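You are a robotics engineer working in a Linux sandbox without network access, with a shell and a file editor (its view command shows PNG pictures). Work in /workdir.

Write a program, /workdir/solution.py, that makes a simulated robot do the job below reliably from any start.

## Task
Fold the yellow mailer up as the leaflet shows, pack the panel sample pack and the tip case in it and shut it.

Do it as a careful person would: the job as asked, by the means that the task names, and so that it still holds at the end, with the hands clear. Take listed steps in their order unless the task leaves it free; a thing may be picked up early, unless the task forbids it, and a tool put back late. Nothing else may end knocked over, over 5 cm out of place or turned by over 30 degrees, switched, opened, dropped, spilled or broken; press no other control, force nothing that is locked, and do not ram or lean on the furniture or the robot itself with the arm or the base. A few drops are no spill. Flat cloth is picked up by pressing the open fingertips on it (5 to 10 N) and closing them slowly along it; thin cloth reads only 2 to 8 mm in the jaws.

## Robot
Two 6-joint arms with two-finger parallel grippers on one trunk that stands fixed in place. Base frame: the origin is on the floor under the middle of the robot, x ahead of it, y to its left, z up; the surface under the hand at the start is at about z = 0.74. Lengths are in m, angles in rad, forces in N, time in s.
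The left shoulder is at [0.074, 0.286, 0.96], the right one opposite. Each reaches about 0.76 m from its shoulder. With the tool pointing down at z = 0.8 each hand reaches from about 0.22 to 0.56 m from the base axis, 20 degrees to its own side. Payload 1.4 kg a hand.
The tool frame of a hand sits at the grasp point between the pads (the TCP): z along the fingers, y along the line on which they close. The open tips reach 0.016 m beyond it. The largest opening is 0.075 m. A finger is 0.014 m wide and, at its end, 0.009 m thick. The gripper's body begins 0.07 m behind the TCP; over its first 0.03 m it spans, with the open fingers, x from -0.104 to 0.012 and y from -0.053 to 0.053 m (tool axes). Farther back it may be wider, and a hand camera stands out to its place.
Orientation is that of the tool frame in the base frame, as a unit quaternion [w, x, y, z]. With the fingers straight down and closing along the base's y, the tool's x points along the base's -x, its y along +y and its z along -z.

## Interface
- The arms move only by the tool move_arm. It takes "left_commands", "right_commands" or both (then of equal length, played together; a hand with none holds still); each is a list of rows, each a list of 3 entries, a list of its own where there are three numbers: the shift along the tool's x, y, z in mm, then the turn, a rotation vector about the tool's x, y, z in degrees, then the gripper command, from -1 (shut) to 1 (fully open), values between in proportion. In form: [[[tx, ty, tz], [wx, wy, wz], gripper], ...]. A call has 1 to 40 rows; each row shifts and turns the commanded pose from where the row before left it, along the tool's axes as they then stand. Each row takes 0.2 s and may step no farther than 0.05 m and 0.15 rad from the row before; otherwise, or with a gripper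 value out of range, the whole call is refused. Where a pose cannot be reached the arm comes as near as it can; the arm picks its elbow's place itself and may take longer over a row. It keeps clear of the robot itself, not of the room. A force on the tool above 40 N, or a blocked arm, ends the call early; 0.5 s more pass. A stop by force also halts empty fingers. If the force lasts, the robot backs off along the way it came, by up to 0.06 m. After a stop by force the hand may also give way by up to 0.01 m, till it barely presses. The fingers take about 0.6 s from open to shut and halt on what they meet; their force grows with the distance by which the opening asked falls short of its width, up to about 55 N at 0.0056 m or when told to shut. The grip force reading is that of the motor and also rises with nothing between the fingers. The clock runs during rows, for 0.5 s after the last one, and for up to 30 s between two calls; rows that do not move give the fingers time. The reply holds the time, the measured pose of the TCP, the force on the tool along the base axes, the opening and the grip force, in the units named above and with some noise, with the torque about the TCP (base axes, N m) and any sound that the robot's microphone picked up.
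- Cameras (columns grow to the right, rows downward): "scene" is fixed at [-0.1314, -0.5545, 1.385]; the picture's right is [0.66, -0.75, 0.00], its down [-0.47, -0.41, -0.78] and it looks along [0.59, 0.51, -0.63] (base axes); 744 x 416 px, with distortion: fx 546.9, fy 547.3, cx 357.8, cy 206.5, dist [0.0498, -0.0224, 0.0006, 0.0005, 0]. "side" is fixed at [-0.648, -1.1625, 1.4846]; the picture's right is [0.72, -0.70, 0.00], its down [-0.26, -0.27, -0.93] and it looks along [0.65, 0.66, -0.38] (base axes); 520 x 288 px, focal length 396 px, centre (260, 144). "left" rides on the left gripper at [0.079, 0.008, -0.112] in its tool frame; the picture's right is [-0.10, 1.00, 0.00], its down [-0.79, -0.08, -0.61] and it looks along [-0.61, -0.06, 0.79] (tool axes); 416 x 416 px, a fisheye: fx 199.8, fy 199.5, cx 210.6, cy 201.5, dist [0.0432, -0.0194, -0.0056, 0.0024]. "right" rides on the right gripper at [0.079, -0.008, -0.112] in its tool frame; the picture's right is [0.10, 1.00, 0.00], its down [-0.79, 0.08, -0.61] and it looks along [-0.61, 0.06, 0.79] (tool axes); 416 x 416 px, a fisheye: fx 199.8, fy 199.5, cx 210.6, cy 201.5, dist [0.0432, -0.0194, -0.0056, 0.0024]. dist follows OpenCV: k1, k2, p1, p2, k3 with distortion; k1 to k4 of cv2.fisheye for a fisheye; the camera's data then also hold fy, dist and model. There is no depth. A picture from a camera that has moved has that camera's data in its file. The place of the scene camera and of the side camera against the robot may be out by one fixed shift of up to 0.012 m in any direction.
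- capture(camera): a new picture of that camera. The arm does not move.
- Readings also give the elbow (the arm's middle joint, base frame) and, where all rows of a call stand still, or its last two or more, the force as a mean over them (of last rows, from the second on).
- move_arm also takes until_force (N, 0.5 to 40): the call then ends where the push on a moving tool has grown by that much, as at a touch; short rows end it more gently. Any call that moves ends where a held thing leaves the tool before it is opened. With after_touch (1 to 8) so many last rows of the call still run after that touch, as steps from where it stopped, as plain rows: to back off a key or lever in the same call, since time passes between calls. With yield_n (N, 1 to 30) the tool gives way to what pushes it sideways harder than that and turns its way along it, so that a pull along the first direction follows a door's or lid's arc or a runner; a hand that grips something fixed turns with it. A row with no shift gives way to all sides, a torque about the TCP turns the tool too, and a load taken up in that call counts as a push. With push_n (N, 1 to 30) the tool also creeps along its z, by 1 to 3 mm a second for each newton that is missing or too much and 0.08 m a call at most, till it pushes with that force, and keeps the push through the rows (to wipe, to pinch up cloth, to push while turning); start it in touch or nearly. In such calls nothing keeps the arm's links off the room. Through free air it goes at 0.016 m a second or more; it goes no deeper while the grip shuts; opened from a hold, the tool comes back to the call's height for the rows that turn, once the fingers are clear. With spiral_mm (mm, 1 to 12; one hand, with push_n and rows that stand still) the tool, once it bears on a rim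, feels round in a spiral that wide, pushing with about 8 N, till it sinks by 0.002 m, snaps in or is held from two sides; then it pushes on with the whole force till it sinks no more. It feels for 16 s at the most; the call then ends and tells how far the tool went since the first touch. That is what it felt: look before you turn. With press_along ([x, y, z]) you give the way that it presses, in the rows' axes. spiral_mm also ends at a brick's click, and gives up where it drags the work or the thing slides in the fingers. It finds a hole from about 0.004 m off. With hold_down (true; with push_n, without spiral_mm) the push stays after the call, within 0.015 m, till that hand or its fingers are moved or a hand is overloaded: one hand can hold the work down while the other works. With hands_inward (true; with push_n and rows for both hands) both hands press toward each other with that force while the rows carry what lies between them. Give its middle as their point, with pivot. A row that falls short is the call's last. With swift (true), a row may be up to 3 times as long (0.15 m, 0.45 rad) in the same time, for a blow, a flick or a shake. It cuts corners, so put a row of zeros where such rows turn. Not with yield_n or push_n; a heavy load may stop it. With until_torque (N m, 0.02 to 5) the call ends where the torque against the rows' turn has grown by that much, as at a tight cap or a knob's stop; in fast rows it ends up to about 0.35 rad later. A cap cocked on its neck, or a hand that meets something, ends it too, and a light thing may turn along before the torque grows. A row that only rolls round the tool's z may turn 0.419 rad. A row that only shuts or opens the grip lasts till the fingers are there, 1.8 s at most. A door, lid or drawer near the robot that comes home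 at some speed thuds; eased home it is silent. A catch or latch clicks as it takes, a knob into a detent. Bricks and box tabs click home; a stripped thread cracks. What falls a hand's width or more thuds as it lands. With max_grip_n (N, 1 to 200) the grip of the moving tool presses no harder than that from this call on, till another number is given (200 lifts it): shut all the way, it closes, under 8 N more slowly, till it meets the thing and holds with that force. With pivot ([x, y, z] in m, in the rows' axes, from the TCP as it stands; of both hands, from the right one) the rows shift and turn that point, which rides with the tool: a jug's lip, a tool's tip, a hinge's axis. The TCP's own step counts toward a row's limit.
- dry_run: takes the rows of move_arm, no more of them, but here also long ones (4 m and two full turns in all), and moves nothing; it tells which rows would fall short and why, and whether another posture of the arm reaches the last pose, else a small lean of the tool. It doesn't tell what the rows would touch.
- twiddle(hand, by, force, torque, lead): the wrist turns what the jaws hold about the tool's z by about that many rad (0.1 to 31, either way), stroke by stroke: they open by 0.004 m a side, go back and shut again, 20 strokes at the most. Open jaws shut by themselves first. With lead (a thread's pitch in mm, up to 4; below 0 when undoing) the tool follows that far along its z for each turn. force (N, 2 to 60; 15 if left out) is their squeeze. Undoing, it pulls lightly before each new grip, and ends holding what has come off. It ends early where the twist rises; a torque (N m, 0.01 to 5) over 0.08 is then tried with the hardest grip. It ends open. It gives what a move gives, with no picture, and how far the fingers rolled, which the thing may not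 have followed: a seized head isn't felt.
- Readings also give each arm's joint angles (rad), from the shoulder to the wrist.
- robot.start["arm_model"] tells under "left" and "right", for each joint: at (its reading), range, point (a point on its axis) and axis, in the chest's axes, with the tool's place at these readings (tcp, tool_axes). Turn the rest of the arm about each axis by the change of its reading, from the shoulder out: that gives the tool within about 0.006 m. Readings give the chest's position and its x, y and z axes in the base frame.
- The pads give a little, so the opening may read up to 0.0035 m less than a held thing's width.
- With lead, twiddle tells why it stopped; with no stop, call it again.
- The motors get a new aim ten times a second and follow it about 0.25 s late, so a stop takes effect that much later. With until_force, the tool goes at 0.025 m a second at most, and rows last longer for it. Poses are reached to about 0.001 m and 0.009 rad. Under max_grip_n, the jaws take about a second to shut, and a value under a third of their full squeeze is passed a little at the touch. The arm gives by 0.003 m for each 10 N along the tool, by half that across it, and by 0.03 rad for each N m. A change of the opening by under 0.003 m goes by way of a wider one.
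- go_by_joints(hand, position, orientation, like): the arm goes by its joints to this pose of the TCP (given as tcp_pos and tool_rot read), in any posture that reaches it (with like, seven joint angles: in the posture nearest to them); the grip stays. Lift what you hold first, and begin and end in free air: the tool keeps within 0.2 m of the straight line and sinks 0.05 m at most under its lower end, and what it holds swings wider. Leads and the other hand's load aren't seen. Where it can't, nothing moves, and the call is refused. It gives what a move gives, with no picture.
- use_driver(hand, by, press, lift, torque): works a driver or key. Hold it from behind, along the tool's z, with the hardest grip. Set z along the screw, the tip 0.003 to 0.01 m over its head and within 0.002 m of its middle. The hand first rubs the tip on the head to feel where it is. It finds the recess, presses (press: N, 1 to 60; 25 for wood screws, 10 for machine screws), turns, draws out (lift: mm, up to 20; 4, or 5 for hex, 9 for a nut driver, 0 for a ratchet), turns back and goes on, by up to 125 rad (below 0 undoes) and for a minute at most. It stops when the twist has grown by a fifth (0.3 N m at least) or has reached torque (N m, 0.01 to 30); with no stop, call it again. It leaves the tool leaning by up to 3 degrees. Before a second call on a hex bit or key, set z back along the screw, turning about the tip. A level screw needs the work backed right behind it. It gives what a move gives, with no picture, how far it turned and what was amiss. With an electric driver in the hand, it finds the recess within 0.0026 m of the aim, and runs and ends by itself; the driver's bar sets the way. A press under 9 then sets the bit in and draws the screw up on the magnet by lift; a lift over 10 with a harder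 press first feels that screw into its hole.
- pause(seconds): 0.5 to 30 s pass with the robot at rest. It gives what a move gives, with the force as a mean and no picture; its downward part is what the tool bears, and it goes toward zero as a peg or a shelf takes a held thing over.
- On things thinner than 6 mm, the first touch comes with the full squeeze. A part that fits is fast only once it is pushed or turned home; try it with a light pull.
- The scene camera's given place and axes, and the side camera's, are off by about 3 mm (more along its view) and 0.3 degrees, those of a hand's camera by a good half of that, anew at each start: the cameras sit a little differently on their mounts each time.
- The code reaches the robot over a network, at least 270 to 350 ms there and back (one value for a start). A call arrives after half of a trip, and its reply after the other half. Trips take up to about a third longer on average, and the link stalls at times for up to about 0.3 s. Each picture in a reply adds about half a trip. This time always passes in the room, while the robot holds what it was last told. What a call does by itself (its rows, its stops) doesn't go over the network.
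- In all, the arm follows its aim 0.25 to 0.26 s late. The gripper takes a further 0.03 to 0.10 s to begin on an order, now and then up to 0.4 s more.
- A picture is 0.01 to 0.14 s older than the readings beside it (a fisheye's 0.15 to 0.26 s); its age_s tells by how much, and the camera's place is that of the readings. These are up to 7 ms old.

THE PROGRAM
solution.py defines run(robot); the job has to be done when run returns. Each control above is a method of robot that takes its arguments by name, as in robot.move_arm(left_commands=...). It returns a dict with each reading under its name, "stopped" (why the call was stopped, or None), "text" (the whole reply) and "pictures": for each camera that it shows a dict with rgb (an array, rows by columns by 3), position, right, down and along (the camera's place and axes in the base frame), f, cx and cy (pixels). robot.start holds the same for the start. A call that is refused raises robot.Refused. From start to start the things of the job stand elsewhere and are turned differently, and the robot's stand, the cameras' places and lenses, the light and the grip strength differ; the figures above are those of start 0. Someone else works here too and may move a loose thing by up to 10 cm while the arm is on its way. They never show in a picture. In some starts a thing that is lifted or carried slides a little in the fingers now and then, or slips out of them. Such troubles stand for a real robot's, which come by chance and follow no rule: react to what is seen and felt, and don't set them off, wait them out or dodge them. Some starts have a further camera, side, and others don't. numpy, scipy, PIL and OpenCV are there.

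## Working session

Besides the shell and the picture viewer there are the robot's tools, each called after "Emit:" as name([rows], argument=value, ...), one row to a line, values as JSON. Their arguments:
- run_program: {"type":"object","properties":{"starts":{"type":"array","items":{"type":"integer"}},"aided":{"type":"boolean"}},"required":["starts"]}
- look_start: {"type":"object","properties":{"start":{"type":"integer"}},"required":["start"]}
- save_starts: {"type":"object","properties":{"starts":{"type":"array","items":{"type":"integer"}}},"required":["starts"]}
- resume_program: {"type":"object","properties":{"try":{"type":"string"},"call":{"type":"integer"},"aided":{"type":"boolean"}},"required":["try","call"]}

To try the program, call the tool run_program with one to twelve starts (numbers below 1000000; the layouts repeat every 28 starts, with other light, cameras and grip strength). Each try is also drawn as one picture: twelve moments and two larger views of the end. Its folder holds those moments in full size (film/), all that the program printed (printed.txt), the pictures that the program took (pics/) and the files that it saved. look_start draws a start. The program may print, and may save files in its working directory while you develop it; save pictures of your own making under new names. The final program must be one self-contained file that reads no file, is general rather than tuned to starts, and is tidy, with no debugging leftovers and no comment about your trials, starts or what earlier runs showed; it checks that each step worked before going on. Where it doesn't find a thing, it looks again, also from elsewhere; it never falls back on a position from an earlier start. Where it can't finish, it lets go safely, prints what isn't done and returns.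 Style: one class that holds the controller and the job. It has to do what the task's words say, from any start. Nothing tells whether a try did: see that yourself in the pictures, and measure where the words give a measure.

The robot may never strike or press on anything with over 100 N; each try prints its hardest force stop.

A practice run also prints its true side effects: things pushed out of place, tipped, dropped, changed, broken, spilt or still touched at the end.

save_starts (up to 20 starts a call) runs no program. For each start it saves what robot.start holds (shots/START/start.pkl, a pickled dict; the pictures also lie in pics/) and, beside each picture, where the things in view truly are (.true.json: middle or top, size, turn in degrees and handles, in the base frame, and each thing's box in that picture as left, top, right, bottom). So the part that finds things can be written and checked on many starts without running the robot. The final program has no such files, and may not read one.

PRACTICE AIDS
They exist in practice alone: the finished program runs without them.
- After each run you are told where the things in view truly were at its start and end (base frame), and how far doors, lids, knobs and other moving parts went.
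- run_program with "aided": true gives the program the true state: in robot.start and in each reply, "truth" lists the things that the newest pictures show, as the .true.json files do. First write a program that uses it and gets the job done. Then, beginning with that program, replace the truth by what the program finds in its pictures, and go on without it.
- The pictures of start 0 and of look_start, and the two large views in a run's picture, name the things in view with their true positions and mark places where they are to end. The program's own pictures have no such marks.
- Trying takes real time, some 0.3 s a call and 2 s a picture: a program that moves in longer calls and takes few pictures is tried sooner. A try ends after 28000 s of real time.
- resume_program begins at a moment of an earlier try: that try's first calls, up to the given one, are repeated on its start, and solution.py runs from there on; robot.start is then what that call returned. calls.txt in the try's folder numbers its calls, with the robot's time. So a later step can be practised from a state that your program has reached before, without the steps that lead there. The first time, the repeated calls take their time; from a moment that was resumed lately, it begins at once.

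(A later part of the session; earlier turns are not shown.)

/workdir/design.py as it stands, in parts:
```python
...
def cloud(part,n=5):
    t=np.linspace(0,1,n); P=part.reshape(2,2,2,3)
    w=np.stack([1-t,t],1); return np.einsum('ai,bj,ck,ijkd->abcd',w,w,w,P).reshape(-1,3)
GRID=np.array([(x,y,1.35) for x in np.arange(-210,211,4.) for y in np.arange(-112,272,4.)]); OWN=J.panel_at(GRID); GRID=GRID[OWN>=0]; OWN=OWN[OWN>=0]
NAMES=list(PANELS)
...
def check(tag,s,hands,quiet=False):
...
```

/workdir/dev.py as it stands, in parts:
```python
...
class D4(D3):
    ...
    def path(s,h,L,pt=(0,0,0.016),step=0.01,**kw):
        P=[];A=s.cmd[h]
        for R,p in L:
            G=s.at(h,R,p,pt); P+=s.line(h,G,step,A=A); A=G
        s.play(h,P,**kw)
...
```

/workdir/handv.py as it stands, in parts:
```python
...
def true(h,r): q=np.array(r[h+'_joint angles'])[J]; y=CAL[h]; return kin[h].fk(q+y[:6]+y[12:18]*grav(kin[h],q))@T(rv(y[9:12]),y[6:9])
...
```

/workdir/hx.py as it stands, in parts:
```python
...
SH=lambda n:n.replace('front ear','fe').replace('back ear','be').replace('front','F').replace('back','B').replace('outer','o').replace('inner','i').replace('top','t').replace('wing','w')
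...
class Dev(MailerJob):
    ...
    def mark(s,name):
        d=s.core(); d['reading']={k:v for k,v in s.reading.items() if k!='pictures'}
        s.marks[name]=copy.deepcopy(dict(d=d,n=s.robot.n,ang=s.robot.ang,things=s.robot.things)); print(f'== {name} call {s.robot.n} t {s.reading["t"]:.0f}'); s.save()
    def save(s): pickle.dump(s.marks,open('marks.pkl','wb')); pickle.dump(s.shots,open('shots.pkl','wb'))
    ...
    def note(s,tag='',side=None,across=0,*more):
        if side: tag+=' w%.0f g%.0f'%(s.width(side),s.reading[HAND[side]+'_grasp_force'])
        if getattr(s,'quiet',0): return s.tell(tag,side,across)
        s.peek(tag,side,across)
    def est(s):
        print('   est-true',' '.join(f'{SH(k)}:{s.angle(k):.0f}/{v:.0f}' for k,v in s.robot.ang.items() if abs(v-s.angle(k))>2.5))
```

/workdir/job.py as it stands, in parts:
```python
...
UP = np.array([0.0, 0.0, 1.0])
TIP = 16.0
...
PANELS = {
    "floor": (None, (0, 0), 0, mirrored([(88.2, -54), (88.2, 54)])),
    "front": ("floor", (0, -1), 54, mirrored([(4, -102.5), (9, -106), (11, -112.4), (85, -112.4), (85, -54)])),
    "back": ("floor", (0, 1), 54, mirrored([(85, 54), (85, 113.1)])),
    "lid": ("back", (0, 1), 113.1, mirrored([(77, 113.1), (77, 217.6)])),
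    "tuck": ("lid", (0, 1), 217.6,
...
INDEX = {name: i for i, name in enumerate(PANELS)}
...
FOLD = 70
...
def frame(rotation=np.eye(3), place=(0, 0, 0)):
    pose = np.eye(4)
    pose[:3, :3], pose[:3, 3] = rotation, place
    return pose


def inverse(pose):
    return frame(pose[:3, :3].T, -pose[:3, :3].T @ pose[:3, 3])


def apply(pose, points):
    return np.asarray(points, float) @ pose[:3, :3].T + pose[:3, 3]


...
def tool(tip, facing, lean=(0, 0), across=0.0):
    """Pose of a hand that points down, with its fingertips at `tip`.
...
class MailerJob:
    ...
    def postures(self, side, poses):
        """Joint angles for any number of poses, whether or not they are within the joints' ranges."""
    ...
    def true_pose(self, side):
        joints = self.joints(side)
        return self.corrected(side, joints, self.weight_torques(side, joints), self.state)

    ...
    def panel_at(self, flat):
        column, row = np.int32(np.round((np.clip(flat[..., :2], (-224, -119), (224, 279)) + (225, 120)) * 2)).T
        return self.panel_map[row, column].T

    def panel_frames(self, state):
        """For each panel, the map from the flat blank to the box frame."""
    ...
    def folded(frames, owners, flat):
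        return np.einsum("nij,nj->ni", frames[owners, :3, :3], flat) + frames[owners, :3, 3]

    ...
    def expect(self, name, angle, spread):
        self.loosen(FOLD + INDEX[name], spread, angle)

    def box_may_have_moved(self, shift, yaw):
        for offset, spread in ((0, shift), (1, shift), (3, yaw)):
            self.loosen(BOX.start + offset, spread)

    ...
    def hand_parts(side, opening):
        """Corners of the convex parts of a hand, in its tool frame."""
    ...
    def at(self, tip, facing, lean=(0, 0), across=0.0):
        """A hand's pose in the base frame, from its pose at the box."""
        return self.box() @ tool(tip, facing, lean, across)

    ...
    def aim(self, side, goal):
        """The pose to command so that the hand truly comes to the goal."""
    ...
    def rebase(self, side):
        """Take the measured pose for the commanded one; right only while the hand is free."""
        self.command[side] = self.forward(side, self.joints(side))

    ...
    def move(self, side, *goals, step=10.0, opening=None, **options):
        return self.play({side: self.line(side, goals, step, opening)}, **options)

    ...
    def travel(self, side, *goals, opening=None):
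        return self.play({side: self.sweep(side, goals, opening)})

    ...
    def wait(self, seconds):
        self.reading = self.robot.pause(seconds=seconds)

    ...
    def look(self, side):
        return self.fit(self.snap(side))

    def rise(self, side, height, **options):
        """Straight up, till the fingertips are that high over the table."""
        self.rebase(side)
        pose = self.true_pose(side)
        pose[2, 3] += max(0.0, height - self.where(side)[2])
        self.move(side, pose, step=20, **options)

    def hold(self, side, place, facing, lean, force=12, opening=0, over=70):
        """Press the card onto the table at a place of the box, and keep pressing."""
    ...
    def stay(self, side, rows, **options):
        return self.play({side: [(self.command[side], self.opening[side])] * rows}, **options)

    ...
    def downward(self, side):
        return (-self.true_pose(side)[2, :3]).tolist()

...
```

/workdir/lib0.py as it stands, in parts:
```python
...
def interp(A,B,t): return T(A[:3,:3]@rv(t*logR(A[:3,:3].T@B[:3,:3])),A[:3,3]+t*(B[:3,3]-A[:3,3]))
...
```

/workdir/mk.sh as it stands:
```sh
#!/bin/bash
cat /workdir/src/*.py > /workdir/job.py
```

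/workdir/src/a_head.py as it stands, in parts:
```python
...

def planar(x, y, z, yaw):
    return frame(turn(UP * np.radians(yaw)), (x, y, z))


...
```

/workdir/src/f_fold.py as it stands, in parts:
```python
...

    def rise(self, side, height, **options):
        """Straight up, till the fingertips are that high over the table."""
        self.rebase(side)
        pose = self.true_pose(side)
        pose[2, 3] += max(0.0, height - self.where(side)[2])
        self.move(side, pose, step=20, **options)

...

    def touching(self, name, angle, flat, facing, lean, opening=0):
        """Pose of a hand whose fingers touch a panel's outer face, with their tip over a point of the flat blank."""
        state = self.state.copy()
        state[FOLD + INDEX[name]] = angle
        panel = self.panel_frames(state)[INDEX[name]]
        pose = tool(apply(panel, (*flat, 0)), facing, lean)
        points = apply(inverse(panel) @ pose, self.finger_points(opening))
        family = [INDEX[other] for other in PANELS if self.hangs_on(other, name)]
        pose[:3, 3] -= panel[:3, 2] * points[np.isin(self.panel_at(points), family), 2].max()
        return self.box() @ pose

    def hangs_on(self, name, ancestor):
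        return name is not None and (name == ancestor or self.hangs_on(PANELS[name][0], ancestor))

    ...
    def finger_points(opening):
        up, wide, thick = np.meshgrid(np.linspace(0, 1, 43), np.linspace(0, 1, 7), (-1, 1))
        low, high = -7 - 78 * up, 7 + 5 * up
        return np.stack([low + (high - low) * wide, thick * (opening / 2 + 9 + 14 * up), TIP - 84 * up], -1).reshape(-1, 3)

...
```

View /workdir/runs/048_start24/film.png

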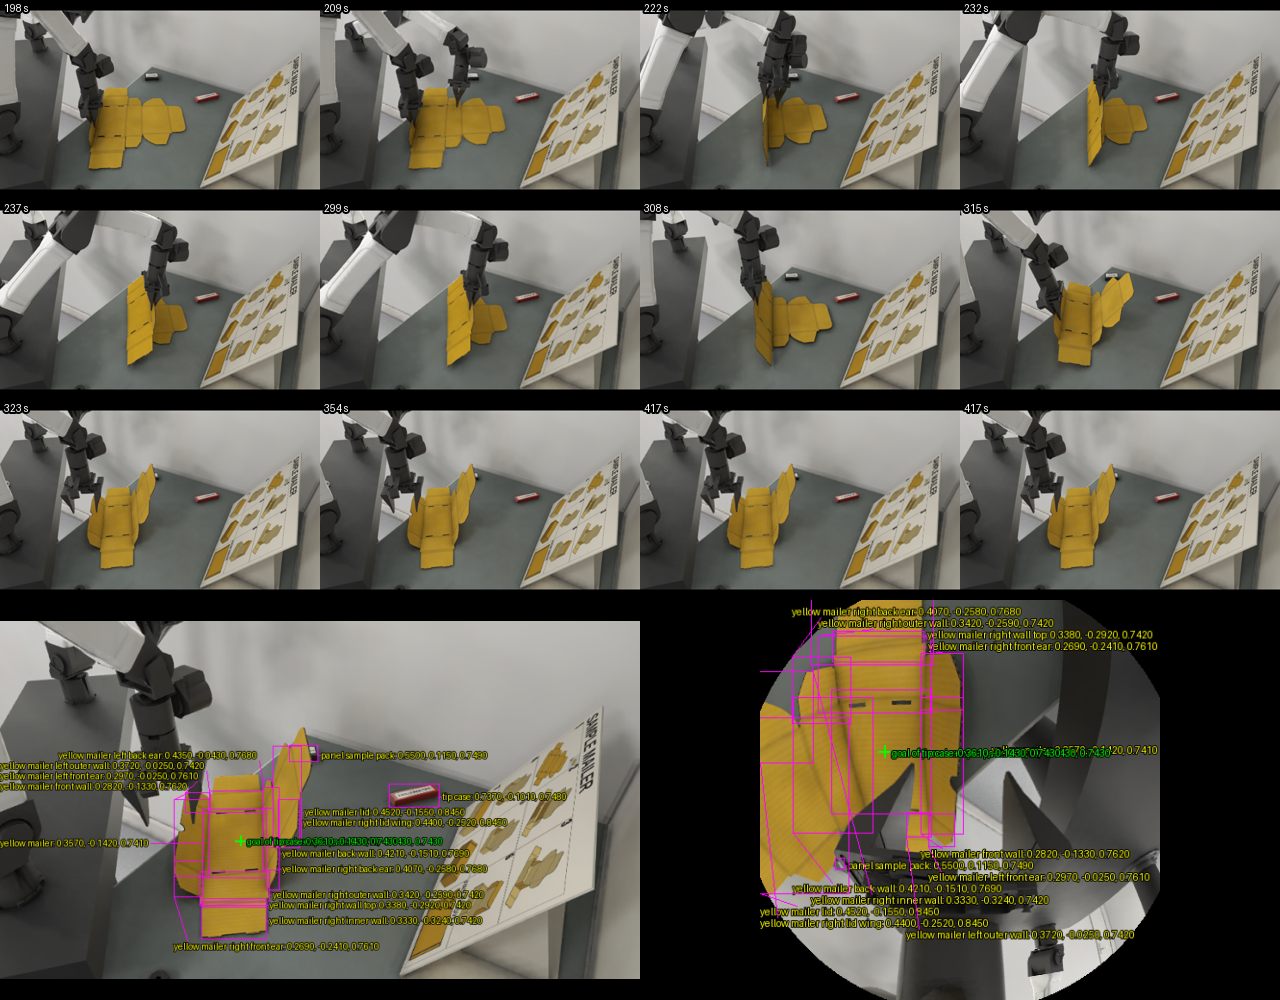

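```bash
cd /workdir && python -c "
import json
t=json.load(open('shots/24/pics/000_scene.true.json'))
for x in (t if isinstance(t,list) else t.get('things',t)):
    print({k:v for k,v in x.items() if k not in ('box',)})
" | cut -c1-420 | head -12; grep -l -E "=1[3-9][0-9]" runs/*/printed.txt; grep -h -E "=1[3-9][0-9]|: 1[3-9][0-9]\b" runs/0[12]*/printed.txt | cut -c1-160 | head -20; cat runs/049*/printed.txt | cut -c1-170 | sed -n 5,14p
```

```text
{'name': 'yellow mailer', 'centre': [0.398, -0.156, 0.741], 'size': [0.176, 0.108, 0.003], 'yaw': -148.0, 'tilt': 0, 'foot_top_z': [0.74, 0.743]}
{'name': 'panel sample pack', 'centre': [0.55, 0.115, 0.749], 'size': [0.066, 0.044, 0.018], 'yaw': 170.0, 'tilt': 0, 'foot_top_z': [0.74, 0.758]}
{'name': 'yellow mailer inside', 'top': [0.4, -0.159, 0.743], 'size': [0.132, 0.081], 'yaw': -148.0}
{'name': 'tip case', 'centre': [0.737, -0.101, 0.748], 'size': [0.104, 0.026, 0.017], 'yaw': 7.0, 'tilt': 0, 'foot_top_z': [0.74, 0.757]}
{'name': 'yellow mailer right back ear', 'centre': [0.35, -0.283, 0.741], 'handles': [[0.333, -0.289, 0.741]], 'moves': 'turns', 'axis': [-0.53, 0.85, 0.0], 'pivot': [0.371, -0.272, 0.741], 'now': 0.0, 'shut_open': [90.0, 0.0]}
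{'name': 'yellow mailer right outer wall', 'centre': [0.299, -0.219, 0.741], 'moves': 'turns', 'axis': [-0.53, 0.85, 0.0], 'pivot': [0.324, -0.203, 0.741], 'now': -0.0, 'shut_open': [90.0, 0.0]}
{'name': 'yellow mailer right wall top', 'centre': [0.271, -0.236, 0.741], 'moves': 'turns', 'axis': [-0.53, 0.85, 0.0], 'pivot': [0.274, -0.234, 0.741], 'now': 0.0, 'shut_open': [90.0, 0.0]}
{'name': 'yellow mailer right inner wall', 'centre': [0.243, -0.253, 0.741], 'handles': [[0.225, -0.265, 0.741]], 'moves': 'turns', 'axis': [-0.53, 0.85, 0.0], 'pivot': [0.268, -0.238, 0.741], 'now': 0.0, 'shut_open': [90.0, 0.0]}
{'name': 'yellow mailer right lid wing', 'centre': [0.404, -0.349, 0.741], 'handles': [[0.392, -0.369, 0.741]], 'moves': 'turns', 'axis': [-0.53, 0.85, 0.0], 'pivot': [0.421, -0.335, 0.741], 'now': 0.0, 'shut_open': [90.0, 0.0]}
{'name': 'yellow mailer back wall', 'centre': [0.443, -0.226, 0.741], 'moves': 'turns', 'axis': [-0.85, -0.53, 0.0], 'pivot': [0.427, -0.201, 0.741], 'now': -0.0, 'shut_open': [90.0, 0.0]}
{'name': 'yellow mailer left front ear', 'centre': [0.446, -0.028, 0.741], 'handles': [[0.464, -0.022, 0.741]], 'moves': 'turns', 'axis': [0.53, -0.85, 0.0], 'pivot': [0.425, -0.039, 0.741], 'now': -0.0, 'shut_open': [90.0, 0.0]}
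{'name': 'yellow mailer lid', 'centre': [0.487, -0.295, 0.741], 'moves': 'turns', 'axis': [-0.85, -0.53, 0.0], 'pivot': [0.459, -0.251, 0.741], 'now': -0.0, 'shut_open': [90.0, 0.0]}
runs/027_start6/printed.txt
runs/047_start24/printed.txt
runs/048_start24/printed.txt
runs/049_start24/printed.txt
push 150 +[115.4   4.1  32. ] -[115.4   4.1  32. ] lean [15.6 -0. ] F [ 3.9 -1.3  1.1] M [ 0.1 -0.8  0.3] g 44.5 #51 B [321 -22] -117  Row=11 Rtop=13 Riw=133
push 180 +[106.3   3.7  11.1] -[106.3   3.7  11.1] lean [15.4  0.5] F [3.1 0.1 3.9] M [-0.1 -0.5 -0.2] g 44.2 #55 B [321 -22] -117  Rtop=18 Riw=154
push 180 +[105.2   2.6  11.5] -[105.2   2.6  11.5] lean [15.7  0.3] F [3.7 0.5 3.8] M [-0.4 -0.5  0.1] g 44.3 #59 B [321 -23] -117  Rtop=18 Riw=154
swing144 [  1. 140.  72.] w3 g17 #128 tip[ 51 144  90] ln[ 0 11] F[ 1 -2  8] dB[  1 100   3] tilt137 B=137 F=-37
low w72 g1 #130 tip[ 50 144  38] ln[-1 -2] F[-2  1 21] dB[  0 128   2] tilt180 be+=-8 B=141 lid=38 F=-51
flat w73 g2 #132 tip[ 49 149  37] ln[-1 -3] F[-4  4 13] dB[ -1 129   2] tilt179 lid=40 F=-52
raised w12 g0 #134 tip[ 50 115  97] ln[ 0 11] F[-2  5  0] dB[  1 107   3] tilt114 B=99 lid=17 F=-11
regrip w2 g50 #136 tip[ 50 125  96] ln[ 0 11] F[ 1 -2  0] dB[ -1 119   1] tilt100 B=92
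swing112 [ -1.  89. 108.] w2 g50 #138 tip[ 50  91 113] ln[ 0 11] F[-2  5 -1] dB[ 0 85  1] tilt101 B=82
swing85 [-1. 58. 81.] w2 g50 #141 tip[49 58 86] ln[ 0 -7] F[ 5  2 15] dB[-1 64  0] tilt82 lid=18
swing55 [-3. 22. 71.] w3 g50 #143 tip[48 20 75] ln[  0 -26] F[2 5 8] dB[-2 40 -1] tilt61 o+=2 B=70 F=2
  STOP#144 stopped in row 11 (right hand): the force on the tool passed its limit at 47 N (the readings are from after th
swing30 [ -3. -11.  77.] w2 g50 #145 tip[ 47 -11  82] ln[  0 -18] F[ 3 -2 11] dB[-4  0  1] tilt71 
```

```bash
cd /workdir
python - <<'E'
import re
s=open('src/f_fold.py').read()
a=s.index('    def touching('); b=s.index('    def hangs_on(')
s=s[:a]+'''    def posed(self, angles):
        """The panels' frames with some creases at other angles."""
        state = self.state.copy()
        for name, angle in angles.items():
            state[FOLD + INDEX[name]] = angle
        return self.panel_frames(state)

    def touching(self, name, angles, flat, facing, lean, gap=0.0, opening=0):
        """Pose of a hand whose fingers touch a panel's outer face, with their tip over a point of the flat blank."""
        panel = self.posed(angles)[INDEX[name]]
        pose = tool(apply(panel, (*flat, 0)), facing, lean)
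        points = apply(inverse(panel) @ pose, self.finger_points(opening))
        family = [INDEX[other] for other in PANELS if self.hangs_on(other, name)]
        pose[:3, 3] -= panel[:3, 2] * (gap + points[np.isin(self.panel_at(points), family), 2].max())
        return self.box() @ pose

    def drive(self, side, goal, lead=20, tolerance=2.0, **options):
        """Against a load, lead the soft arm on till the fingertips are at the goal. Gives what is missing."""
        for _ in range(3):
            missing = apply(goal, (0, 0, TIP)) - apply(self.true_pose(side), (0, 0, TIP))
            if np.linalg.norm(missing) < tolerance:
                break
            ahead = self.command[side][:3, 3] + missing - self.aim(side, goal)[:3, 3]
            ahead *= min(1, lead / np.linalg.norm(ahead))
            self.move(side, frame(place=ahead) @ goal, step=5, **options)
        return apply(goal, (0, 0, TIP)) - apply(self.true_pose(side), (0, 0, TIP))

'''+s[b:]
open('src/f_fold.py','w').write(s)
E
./mk.sh; cat > d4.py <<'E'
from design import *
box=(357,-142,-97)
def T(s,name,ang,flat,f,l):
    J.state=s; return inverse(J.box())@J.touching(name,ang,flat,f,l)
H=tool((-65,20,3),180,(-35,-8))
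for a in (44,90,140):
    s=state(box,B=68,F=a); g=T(s,'front',{},(55,-99),0,(30,0)); check('F%d %s'%(a,apply(g,(0,0,TIP)).round()),s,{1:(g,0),-1:(H,0)})
for sd in (1,-1):
  e='+' if sd>0 else '-'; H=tool((-65*sd,0,3),90+90*sd,(-35*sd,-8))
  for ln in ((35,-15),):
    for a,b in ((0,68),(20,88),(45,90),(90,75),(135,60)):
      s=state(box,B=b,F=72,**{'be'+('R' if sd>0 else 'L'):a}); g=T(s,'back ear'+e,{},(120*sd,84),90-90*sd,(ln[0]*sd,ln[1])); check('be%d %s'%(a,apply(g,(0,0,TIP)).round()),s,{sd:(g,0),-sd:(H,0)})
  for a,b in ((0,72),(45,90),(90,75),(135,60)):
      s=state(box,B=68,F=b,be=72,**{'fe'+('R' if sd>0 else 'L'):a}); g=T(s,'front ear'+e,{},(120*sd,-84),90-90*sd,(30*sd,0)); check('fe%d %s'%(a,apply(g,(0,0,TIP)).round()),s,{sd:(g,0),-sd:(H,0)})
E
python d4.py
```

```text
F44 [  55. -113.    5.] | r miss0 j2:15 roll-59 card6(fe+) z44 plate12 wall154 | l miss0 j4:66 roll-46 card25(w-) z36 plate146 wall497 | hands37
F90 [ 55. -68.  46.] | r miss0 j2:28 roll-65 card27(F) z86 plate57 wall193 | l miss0 j4:66 roll-46 card14(fe-) z36 plate146 wall497 | hands54
F140 [ 55. -26.  38.] | r miss0 j2:37 roll-68 card39(F) z77 plate99 wall230 | l miss0 j4:66 roll-46 card9(fe-) z36 plate146 wall497 | hands48
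be0 [120.  97.  16.] | r miss0 j5:35 roll-83 card0(w+) z47 plate172 wall222 | l miss0 j4:67 roll-45 card12(fe-) z36 plate126 wall479 | hands110
be20 [125.  63.  31.] | r miss0 j5:34 roll-84 card1(w+) z61 plate138 wall186 | l miss0 j4:67 roll-45 card12(fe-) z36 plate126 wall479 | hands114
be45 [123.  42.  31.] | r miss0 j5:34 roll-84 card4(w+) z62 plate117 wall171 | l miss0 j4:67 roll-45 card12(fe-) z36 plate126 wall479 | hands111
be90 [94. 28. 39.] | r miss0 j2:31 roll-77 card32(w+) z70 plate112 wall190 | l miss0 j4:67 roll-45 card12(fe-) z36 plate126 wall479 | hands85
be135 [66. 43. 42.] | r miss0 j2:35 roll-71 card40(w+) z73 plate125 wall235 | l miss0 j4:67 roll-45 card12(fe-) z36 plate126 wall479 | hands60
fe0 [120. -85.  23.] | r miss0 j2:21 roll-83 card28(fe+) z62 plate33 wall106 | l miss0 j4:67 roll-45 card9(be-) z36 plate126 wall479 | hands103
fe45 [121. -41.  31.] | r miss0 j2:32 roll-85 card39(fe+) z71 plate76 wall143 | l miss0 j4:67 roll-45 card9(be-) z36 plate126 wall479 | hands106
fe90 [ 96. -28.  39.] | r miss0 j2:35 roll-78 card39(fe+) z79 plate92 wall182 | l miss0 j4:67 roll-45 card9(be-) z36 plate126 wall479 | hands85
fe135 [ 67. -41.  43.] | r miss0 j2:33 roll-70 card40(fe+) z82 plate82 wall203 | l miss0 j4:67 roll-45 card9(be-) z36 plate126 wall479 | hands61
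be0 [-120.   97.   16.] | l miss0 j5:63 roll-55 card0(w-) z47 plate213 wall613 | r miss0 j2:31 roll-71 card12(fe+) z36 plate107 wall212 | hands110
be20 [-125.   63.   31.] | l miss0 j5:64 roll-54 card1(w-) z61 plate180 wall589 | r miss0 j2:31 roll-71 card12(fe+) z36 plate107 wall212 | hands114
be45 [-123.   42.   31.] | l miss0 j2:65 roll-52 card4(w-) z62 plate159 wall568 | r miss0 j2:31 roll-71 card12(fe+) z36 plate107 wall212 | hands111
be90 [-94.  28.  39.] | l miss0 j2:67 roll-48 card32(w-) z70 plate142 wall523 | r miss0 j2:31 roll-71 card12(fe+) z36 plate107 wall212 | hands85
be135 [-66.  43.  42.] | l miss0 j4:71 roll-47 card40(w-) z73 plate153 wall505 | r miss0 j2:31 roll-71 card12(fe+) z36 plate107 wall212 | hands60
fe0 [-120.  -85.   23.] | l miss0 j2:54 roll-45 card28(fe-) z62 plate64 wall473 | r miss0 j2:31 roll-71 card9(be+) z36 plate107 wall212 | hands103
fe45 [-121.  -41.   31.] | l miss0 j4:64 roll-49 card39(fe-) z71 plate108 wall512 | r miss0 j2:31 roll-71 card9(be+) z36 plate107 wall212 | hands106
fe90 [-96. -28.  39.] | l miss0 j4:65 roll-48 card39(fe-) z79 plate118 wall495 | r miss0 j2:31 roll-71 card9(be+) z36 plate107 wall212 | hands85
fe135 [-67. -41.  43.] | l miss0 j4:66 roll-43 card40(fe-) z82 plate101 wall451 | r miss0 j2:31 roll-71 card9(be+) z36 plate107 wall212 | hands61
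```

```bash
cd /workdir && cat > solution.py <<'E'
import sys; sys.path.insert(0,'/workdir')
from hx import *
def up(g,h): return frame(place=UP*h)@g
def run(robot):
  d=Dev(robot,'048','B')
  try:
    d.travel(1,d.at((120,-60,130),0,(25,0)),opening=0)
    d.hold(-1,(-62,22),180,(-30,-8),12); d.note('H',-1)
    T=lambda a,y=-99,gap=0:d.touching('front',{'front':a},(55,y),0,(30,0),gap)
    a=d.angle('front'); g=T(a,-112,8)
    d.travel(1,up(g,60)); d.look(1); g=T(a,-112,8); d.move(1,g); d.note('behind',1)
    d.move(1,T(a+10,-108),T(70,-104),T(90),T(110),T(125),T(140),step=6); d.note('140',1)
    d.move(1,T(155),T(170),step=6); d.note('170',1)
    d.stay(1,8,push_n=6,press_along=d.downward(1)); d.note('pressed',1)
    d.wait(10)
    d.rebase(1); d.move(1,T(120),T(90),T(60,-108,5),up(T(60,-108,5),60)); d.expect('front',72,8); d.look(1); d.note('F',1); d.est(); d.mark('F')
    for nm,sg,ln in (('back',1,(35,-15)),('front',-1,(30,0))):
      w0=d.angle(nm)
      E=lambda a,w,gap=0:d.touching(nm+' ear+',{nm+' ear+':a,nm:w},(120,84*sg),0,ln,gap)
      g=E(0,w0,8); o=frame(place=d.box()[:3,0]*45)@g
      d.travel(1,up(o,70)); d.look(1); d.move(1,o,g); d.note(nm,1)
      d.move(1,E(5,80),E(20,88),E(45,90),step=6); d.note('45',1)
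      d.move(1,E(70,85),E(90,75),step=6); d.note('90',1)
      d.move(1,E(115,68),E(140,60),step=6); d.note('140',1)
      d.move(1,E(170,55),step=6); d.note('170',1)
      d.move(1,E(120,66),E(90,70),E(60,70,4),step=8); d.rise(1,110); d.expect(nm+' ear+',72,10); d.expect(nm,w0,5); d.look(1); d.note('done',1); d.est()
    d.mark('ears+')
  finally: d.save()
E
```

```text
(no output)
```

Emit:
resume_program(try="048_start24", call=150, aided=true)

```text
start 24: the program ran to its end; ended at 416 s after 54 calls; force stops 0; side effects: sb box is still touched; picture: runs/050_start24/film.png
truly, at the start (base frame, m): yellow mailer middle [0.398, -0.156, 0.741], turned -148.0 degrees; panel sample pack middle [0.55, 0.115, 0.749], turned 170.0 degrees; yellow mailer inside top [0.4, -0.159, 0.743], turned -148.0 degrees; tip case middle [0.737, -0.101, 0.748], turned 7.0 degrees; yellow mailer right back ear middle [0.35, -0.283, 0.741], turned to 0.0 degrees (shut 90.0, open 0.0); yellow mailer right outer wall middle [0.299, -0.219, 0.741], turned to -0.0 degrees (shut 90.0, open 0.0); yellow mailer right wall top middle [0.271, -0.236, 0.741], turned to 0.0 degrees (shut 90.0, open 0.0); yellow mailer right inner wall middle [0.243, -0.253, 0.741], turned to 0.0 degrees (shut 90.0, open 0.0); yellow mailer right lid wing middle [0.404, -0.349, 0.741], turned to 0.0 degrees (shut 90.0, open 0.0); yellow mailer back wall middle [0.443, -0.226, 0.741], turned to -0.0 degrees (shut 90.0, open 0.0); yellow mailer left front ear middle [0.446, -0.028, 0.741], turned to -0.0 degrees (shut 90.0, open 0.0); yellow mailer lid middle [0.487, -0.295, 0.741], turned to -0.0 degrees (shut 90.0, open 0.0); yellow mailer right front ear middle [0.263,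 -0.144, 0.741], turned to -0.0 degrees (shut 90.0, open 0.0); yellow mailer front wall middle [0.354, -0.085, 0.741], turned to 0.0 degrees (shut 90.0, open 0.0); brake nut middle [0.223, -0.407, 0.747], turned -135.0 degrees; driver card middle [0.297, -0.46, 0.76], turned -130.0 degrees
truly, at the end (base frame, m): yellow mailer middle [0.373, -0.151, 0.741], turned -86.0 degrees; panel sample pack middle [0.55, 0.115, 0.749], turned 170.0 degrees; yellow mailer inside top [0.377, -0.151, 0.743], turned -86.0 degrees; tip case middle [0.737, -0.101, 0.748], turned 7.0 degrees; yellow mailer left outer wall middle [0.365, -0.033, 0.742], turned to 0.7 degrees (shut 90.0, open 0.0); yellow mailer left back ear middle [0.43, -0.038, 0.768], turned to 0.0 degrees (shut 90.0, open 0.0); yellow mailer back wall middle [0.437, -0.147, 0.769], turned to 69.0 degrees (shut 90.0, open 0.0); yellow mailer left wall top middle [0.363, -0.001, 0.742], turned to -0.0 degrees (shut 90.0, open 0.0); yellow mailer left front ear middle [0.305, -0.047, 0.769], turned to -13.3 degrees (shut 90.0, open 0.0); yellow mailer right front ear middle [0.319, -0.263, 0.769], turned to -13.3 degrees (shut 90.0, open 0.0); yellow mailer front wall middle [0.317, -0.155, 0.771], turned to 86.4 degrees (shut 90.0, open 0.0); yellow mailer left lid wing middle [0.459, -0.047, 0.846], turned to 0.7 degrees (shut 90.0, open 0.0); yellow mailer left inner wall middle [0.361, 0.032, 0.743], turned to 0.0 degrees (shut 90.0, open 0.0); yellow mailer lid middle [0.466, -0.145, 0.846], turned to 0.7 degrees (shut 90.0, open 0.0); yellow mailer right outer wall middle [0.381, -0.269, 0.742], turned to 0.1 degrees (shut 90.0, open 0.0); yellow mailer right wall top middle [0.383, -0.302, 0.742], turned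 to -0.1 degrees (shut 90.0, open 0.0)
truly, parts that move: yellow mailer right back ear turns from 90 (shut) to 0 (open) degrees: 0 at the start, 0 to 0 on the way, 0 at the end; yellow mailer right outer wall turns from 90 (shut) to 0 (open) degrees: -0 at the start, -0 to -0 on the way, -0 at the end; yellow mailer right wall top turns from 90 (shut) to 0 (open) degrees: 0 at the start, 0 to 0 on the way, 0 at the end; yellow mailer right inner wall turns from 90 (shut) to 0 (open) degrees: 0 at the start, 0 to 0 on the way, 0 at the end; yellow mailer right lid wing turns from 90 (shut) to 0 (open) degrees: 0 at the start, 0 to 0 on the way, 0 at the end; yellow mailer back wall turns from 90 (shut) to 0 (open) degrees: -0 at the start, -0 to -0 on the way, -0 at the end; yellow mailer left front ear turns from 90 (shut) to 0 (open) degrees: -0 at the start, -0 to -0 on the way, -0 at the end; yellow mailer lid turns from 90 (shut) to 0 (open) degrees: -0 at the start, -0 to -0 on the way, -0 at the end
H w0 g39 #158 tip[-61  22   5] ln[-30  -9] F[-4 -3 15] 
behind w0 g36 #162 tip[  53 -115   22] ln[30  0] F[1 0 3] 
140 w0 g36 #164 tip[ 53 -40  38] ln[31  4] F[ 1 -5  6] dB[0 6 4] tilt0 F=110
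170 w0 g36 #166 tip[ 51 -23  22] ln[32  3] F[ 6 -4 28] dB[0 6 4] tilt0 fe-=-26 fe+=-26 F=147
pressed w0 g36 #168 tip[ 51 -22  24] ln[31  3] F[ 2 -5 10] dB[0 6 4] tilt0 fe-=-28 fe+=-28
F w0 g36 #172 tip[ 56 -95  91] ln[29 -3] F[ 1  0 -2] dB[1 6 3] tilt0 fe-=-13 fe+=-13 F=86
   est-true fe-:0/-13 fe+:0/-13 F:72/86
== F call 172 t 366
back w0 g36 #176 tip[138 125  14] ln[ 32 -21] F[8 6 1] dB[ 3 18 12] tilt0 be+=-5 B=70
45 w0 g36 #178 tip[124  43  31] ln[ 35 -17] F[ 1  3 -1] dB[ 3 19 12] tilt0 be+=18 B=69
90 w0 g36 #180 tip[95 29 39] ln[ 36 -17] F[ 1  0 -2] dB[ 3 19 12] tilt0 
140 w0 g36 #182 tip[64 47 43] ln[ 36 -17] F[ 0 -3  0] dB[ 3 19 12] tilt0 
170 w0 g36 #184 tip[53 60 36] ln[ 36 -17] F[ 1 -2  2] dB[ 3 19 12] tilt0 
done w0 g37 #188 tip[124  51 108] ln[ 35 -18] F[ 0  0 -2] dB[ 3 19 12] tilt0 
   est-true be+:72/18 fe-:0/-13 fe+:0/-13 F:72/86
front w0 g36 #192 tip[121 -96  23] ln[30  0] F[ 1  2 -1] dB[ 4 19 12] tilt0 
45 w0 g36 #194 tip[122 -41  35] ln[30  0] F[ 0 -3  2] dB[ 4 19 12] tilt0 
90 w0 g36 #196 tip[ 97 -31  41] ln[30  1] F[ 1  0 -1] dB[ 4 19 12] tilt0 F=89
140 w0 g36 #198 tip[ 65 -46  44] ln[30  1] F[ 0  3 -2] dB[ 4 19 12] tilt0 F=86
170 w0 g36 #200 tip[ 53 -61  37] ln[30  1] F[1 2 2] dB[ 4 19 12] tilt0 
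done w0 g36 #204 tip[124 -47 110] ln[30  0] F[-1  1  0] dB[ 4 19 12] tilt0 
   est-true be+:72/18 fe-:0/-13 fe+:72/-13 F:72/86
== ears+ call 204 t 414
```

View /workdir/runs/050_start24/film.png

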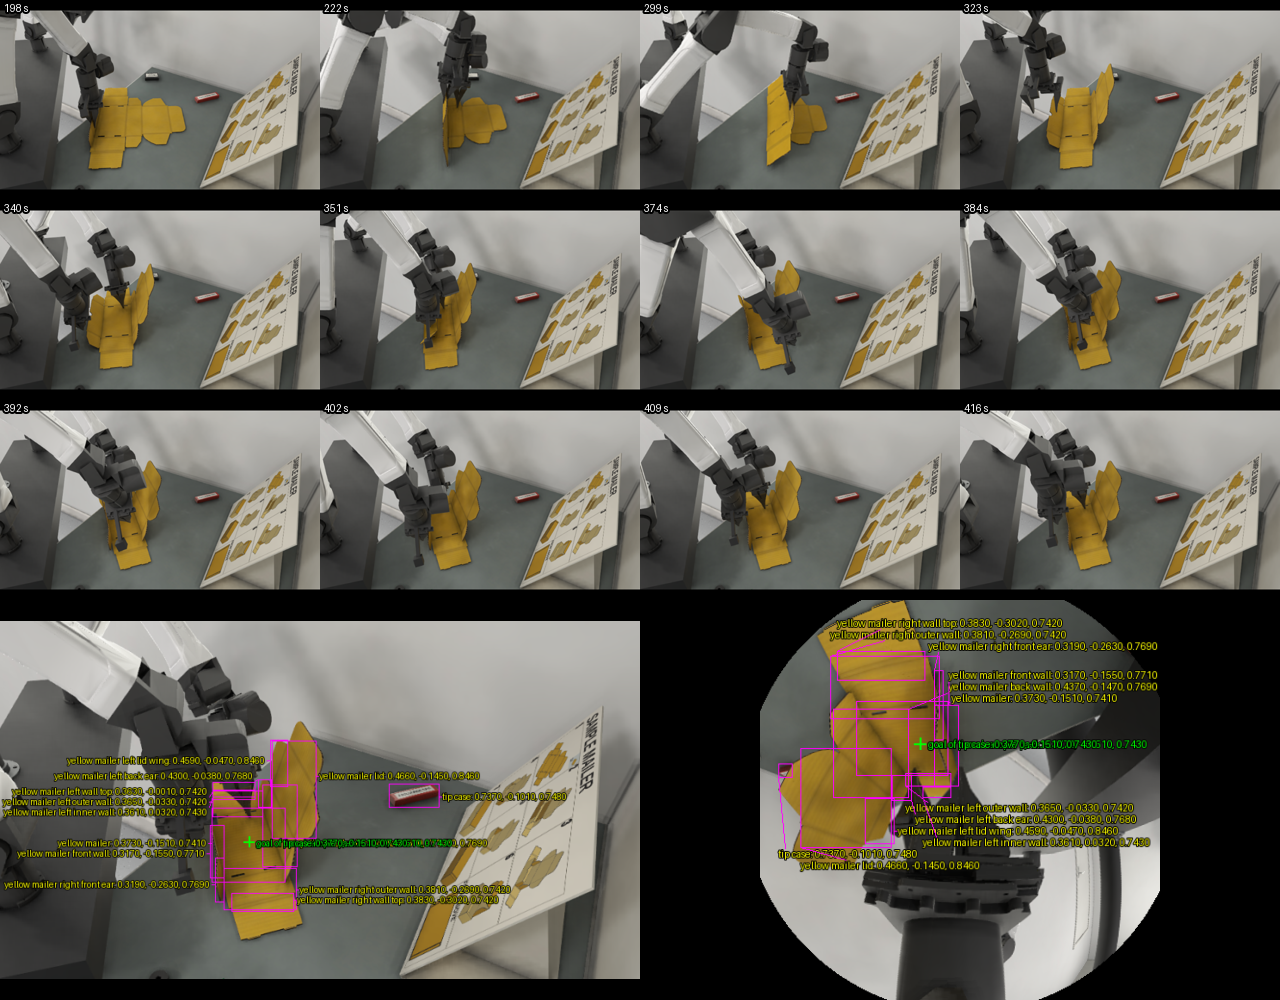

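```bash
cd /workdir
cat > d5.py <<'E'
from design import *
box=(365,-147,-93)
def T(s,name,ang,flat,f,l):
    J.state=s; return inverse(J.box())@J.touching(name,ang,flat,f,l)
sd=1;e='+'
for f in (0,-30,-60,-90):
  for ln in ((35,-15),(35,-25),(45,-10),(45,-20),(25,-25)):
    o=f'f{f} ln{ln}'
    for a,b in ((0,68),(10,90),(45,90)):
      s=state(box,B=b,F=86,beR=a); g=T(s,'back ear'+e,{},(120*sd,84),f,ln)
      fr=J.panel_frames(s); W=J.folded(fr,OWN,GRID); k=np.isin(OWN,[INDEX['wing+'],INDEX['lid']])
      P=np.vstack([apply(g,cloud(p,9)) for p in J.hand_parts(sd,0)]); d=cKDTree(W[k]).query(P)[0].min()
      pts=apply(inverse(fr[INDEX['back ear+']])@g,J.finger_points(0)); m=J.panel_at(pts)==INDEX['back ear+']; c=pts[m][pts[m][:,2].argmax()]
      o+=f' | tip{apply(g,(0,0,TIP)).round().astype(int)} wing{d:.0f} c{(c[:2]-(85,54)).round().astype(int)} z{P[:,2].min():.0f}'
    print(o)
E
python d5.py
```

```text
f0 ln(35, -15) | tip[120  97  16] wing0 c[23 54] z12 | tip[123  67  31] wing1 c[28 52] z27 | tip[123  42  31] wing3 c[39 47] z27
f0 ln(35, -25) | tip[120 108  12] wing1 c[20 56] z7 | tip[124  73  31] wing0 c[28 54] z26 | tip[125  44  31] wing10 c[41 47] z26
f0 ln(45, -10) | tip[120  91  19] wing2 c[30 51] z14 | tip[122  64  31] wing1 c[32 49] z26 | tip[120  39  31] wing9 c[41 47] z26
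f0 ln(45, -20) | tip[120 100  15] wing3 c[29 53] z10 | tip[123  67  31] wing1 c[32 49] z26 | tip[121  41  31] wing18 c[42 45] z26
f0 ln(25, -25) | tip[120 111  11] wing0 c[25 55] z6 | tip[124  75  31] wing1 c[22 54] z27 | tip[127  47  31] wing3 c[38 47] z27
f-30 ln(35, -15) | tip[120  91  19] wing1 c[46 43] z15 | tip[123  66  31] wing1 c[49 42] z27 | tip[119  38  31] wing1 c[31 51] z27
f-30 ln(35, -25) | tip[120  99  16] wing1 c[48 43] z11 | tip[123  68  31] wing0 c[49 38] z27 | tip[120  40  31] wing1 c[33 50] z27
f-30 ln(45, -10) | tip[120  88  20] wing1 c[49 42] z15 | tip[122  63  31] wing5 c[49 38] z26 | tip[117  37  31] wing1 c[33 37] z26
f-30 ln(45, -20) | tip[120  91  19] wing5 c[49 39] z14 | tip[122  65  31] wing1 c[48 35] z26 | tip[118  37  31] wing9 c[35 50] z26
f-30 ln(25, -25) | tip[120 102  14] wing1 c[49 40] z10 | tip[123  71  31] wing0 c[48 43] z27 | tip[122  42  31] wing0 c[30 51] z27
f-60 ln(35, -15) | tip[120  94  18] wing3 c[45 44] z13 | tip[123  65  31] wing3 c[42 45] z27 | tip[118  38  31] wing1 c[39 30] z27
f-60 ln(35, -25) | tip[120 102  14] wing3 c[47 43] z9 | tip[123  70  31] wing3 c[44 45] z26 | tip[119  38  31] wing2 c[48 39] z26
f-60 ln(45, -10) | tip[120  90  19] wing11 c[47 43] z14 | tip[122  63  31] wing10 c[44 43] z26 | tip[118  37  31] wing8 c[40 31] z26
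f-60 ln(45, -20) | tip[120  94  17] wing12 c[48 40] z12 | tip[123  67  31] wing11 c[46 44] z25 | tip[118  38  31] wing8 c[39 30] z25
f-60 ln(25, -25) | tip[120 104  13] wing1 c[42 46] z9 | tip[124  71  31] wing2 c[41 47] z27 | tip[120  40  31] wing1 c[49 42] z27
f-90 ln(35, -15) | tip[120  89  20] wing4 c[38 48] z15 | tip[122  62  31] wing3 c[37 49] z27 | tip[118  38  31] wing4 c[35 33] z27
f-90 ln(35, -25) | tip[120  96  17] wing8 c[40 47] z12 | tip[123  66  31] wing5 c[38 48] z26 | tip[119  39  31] wing10 c[44 45] z26
f-90 ln(45, -10) | tip[120  85  21] wing19 c[41 47] z17 | tip[121  59  31] wing20 c[38 46] z27 | tip[118  37  31] wing17 c[35 35] z27
f-90 ln(45, -20) | tip[120  90  19] wing22 c[42 45] z14 | tip[122  62  31] wing22 c[39 46] z26 | tip[118  38  31] wing21 c[35 34] z26
f-90 ln(25, -25) | tip[120  97  16] wing3 c[35 49] z12 | tip[123  67  31] wing0 c[35 50] z27 | tip[121  40  31] wing3 c[42 45] z27
```

```bash
cd /workdir && cat >> design.py <<'E'
def T(s,name,ang,flat,f,l,**k):
    J.state=s; return inverse(J.box())@J.touching(name,ang,flat,f,l,**k)
def clear(s,sd,g,op=0,skip=()):
    "clearance of the whole hand to panels other than skip, joint margin"
    W=J.folded(J.panel_frames(s),OWN,GRID); k=~np.isin(OWN,[INDEX[n] for n in skip])
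    P=np.vstack([apply(g,cloud(p,9)) for p in J.hand_parts(sd,op)]); d,i=cKDTree(W[k]).query(P); J.state=s
    q=J.postures(sd,J.box()@g); lo,hi=J.arms[sd]['range'].T; m=np.degrees(np.minimum(q-lo,hi-q))
    return f'{apply(g,(0,0,TIP)).round().astype(int)} {SH(NAMES[OWN[k][i[d.argmin()]]])}{d.min():.0f} j{m.argmin()}:{m.min():.0f}'
E
cat > d5.py <<'E'
from design import *
box=(365,-147,-93)
for sd in (1,-1):
 e='+' if sd>0 else '-'; F=lambda f:f if sd>0 else 180-f
 for f,ln in ((-90,(45,-15)),(-90,(42,-25)),(-45,(40,-20)),(0,(35,-15))):
    o=f'f{f} ln{ln}'
    for a,b in ((-13,68),(45,90),(70,88),(90,78),(120,68),(150,62)):
      s=state(box,B=b,F=86,fe=-13,**{'be'+'RL'[sd<0]:a}); g=T(s,'back ear'+e,{},(120*sd,84),F(f),(ln[0]*sd,ln[1])); o+=' |'+clear(s,sd,g,0,['back ear'+e])
    print(o)
E
python d5.py
```

```text
f-90 ln(45, -15) |[113  98  16] w+13 j4:41 |[118  38  31] w+19 j4:41 |[107  26  32] w+10 j4:41 |[93 26 38] w+9 j4:41 |[74 34 42] w+10 j4:42 |[57 48 38] w+1 j4:43
f-90 ln(42, -25) |[111 106  13] w+9 j4:43 |[118  38  31] w+19 j4:42 |[108  26  32] w+16 j2:40 |[94 26 38] w+23 j2:39 |[74 34 42] w+23 j2:39 |[57 49 38] w+14 j2:42
f-45 ln(40, -20) |[109 112  10] w+1 j4:47 |[117  37  31] w+2 j2:43 |[107  26  32] w+3 j2:40 |[95 26 38] w+15 j2:39 |[73 34 42] w+19 j2:40 |[58 47 39] B19 j2:43
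f0 ln(35, -15) |[111 105  13] w+1 j5:32 |[123  42  31] w+3 j5:29 |[110  27  32] w+5 j5:31 |[94 26 38] w+26 j5:35 |[75 33 42] B29 j2:38 |[58 47 39] B18 j2:41
f-90 ln(45, -15) |[-113   98   16] w-13 j4:55 |[-118   38   31] w-19 j4:56 |[-107   26   32] w-10 j4:58 |[-93  26  38] w-9 j4:59 |[-74  34  42] w-10 j4:60 |[-57  48  38] w-1 j4:60
f-90 ln(42, -25) |[-111  106   13] w-9 j4:63 |[-118   38   31] w-19 j2:56 |[-108   26   32] w-16 j2:54 |[-94  26  38] w-23 j2:56 |[-74  34  42] w-23 j2:61 |[-57  49  38] w-14 j2:68
f-45 ln(40, -20) |[-109  112   10] w-1 j4:65 |[-117   37   31] w-2 j2:61 |[-107   26   32] w-3 j2:60 |[-95  26  38] w-15 j2:62 |[-73  34  42] w-19 j2:68 |[-58  47  39] B19 j4:71
f0 ln(35, -15) |[-111  105   13] w-1 j5:67 |[-123   42   31] w-3 j2:65 |[-110   27   32] w-5 j2:63 |[-94  26  38] w-26 j2:66 |[-75  33  42] B29 j2:72 |[-58  47  39] B18 j4:74
```

```bash
cd /workdir && python - <<'E'
s=open('src/f_fold.py').read()
s=s.replace('''    def rise(self''','''    def watch(self, side, angles=(), shift=3, yaw=2.5):
        """Look again after a touch that has left creases at about these angles: name -> (angle, spread)."""
        for name, (angle, spread) in dict(angles).items():
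            self.expect(name, angle, spread)
        self.box_may_have_moved(shift, yaw)
        return self.look(side)

    def rise(self''',1)
open('src/f_fold.py','w').write(s)
s=open('src/a_head.py').read()
s=s.replace('''def planar(''','''def raised(pose, height):
    return frame(place=UP * height) @ pose


def planar(''',1)
open('src/a_head.py','w').write(s)
E
./mk.sh; cat > solution.py <<'E'
import sys; sys.path.insert(0,'/workdir')
from hx import *
def ears(d,sd):
    e='+' if sd>0 else '-'
    for nm,sg in (('back',1),('front',-1)):
      w0=d.angle(nm); ear=nm+' ear'+e
      def E(a,w,gap=0):
        if sg>0: f,ln=-90,(44*sd,np.interp(a,(45,100),(-15,-28)))
        else: f,ln=90-90*sd,(30*sd,0)
        return d.touching(ear,{ear:a,nm:w},(120*sd,84*sg),f,ln,gap)
      o=frame(place=d.box()[:3,0]*40*sd)@E(d.angle(ear),w0,8)
      d.travel(sd,raised(o,70),opening=0); d.watch(sd,{nm:(w0,2)},1,1); g=E(d.angle(ear),w0,8); d.move(sd,o,g); d.note(nm,sd)
      d.move(sd,E(5,max(80,w0)),E(20,90),E(45,91),step=6); d.note('45',sd)
      d.move(sd,E(70,90),E(90,w0+8),step=6); d.note('90',sd)
      d.move(sd,E(115,w0),E(140,w0-8),step=6); d.note('140',sd)
      d.move(sd,E(170,w0-16),step=6); d.note('170',sd); d.wait(5)
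      d.move(sd,E(120,w0),E(90,w0),E(60,w0,4),step=8); d.rise(sd,110); d.watch(sd,{ear:(80,10),nm:(w0,5)}); d.note('done',sd); d.est()
def run(robot):
  d=Dev(robot,'050','F')
  try:
    d.watch(1,{'front ear+':(-13,4),'front ear-':(-13,4),'front':(85,5)}); d.est()
    d.stay(-1,5,push_n=25,hold_down=True,press_along=d.downward(-1)); d.note('H',-1)
    ears(d,1); d.mark('ears+')
  finally: d.save()
E
```

```text
(no output)
```

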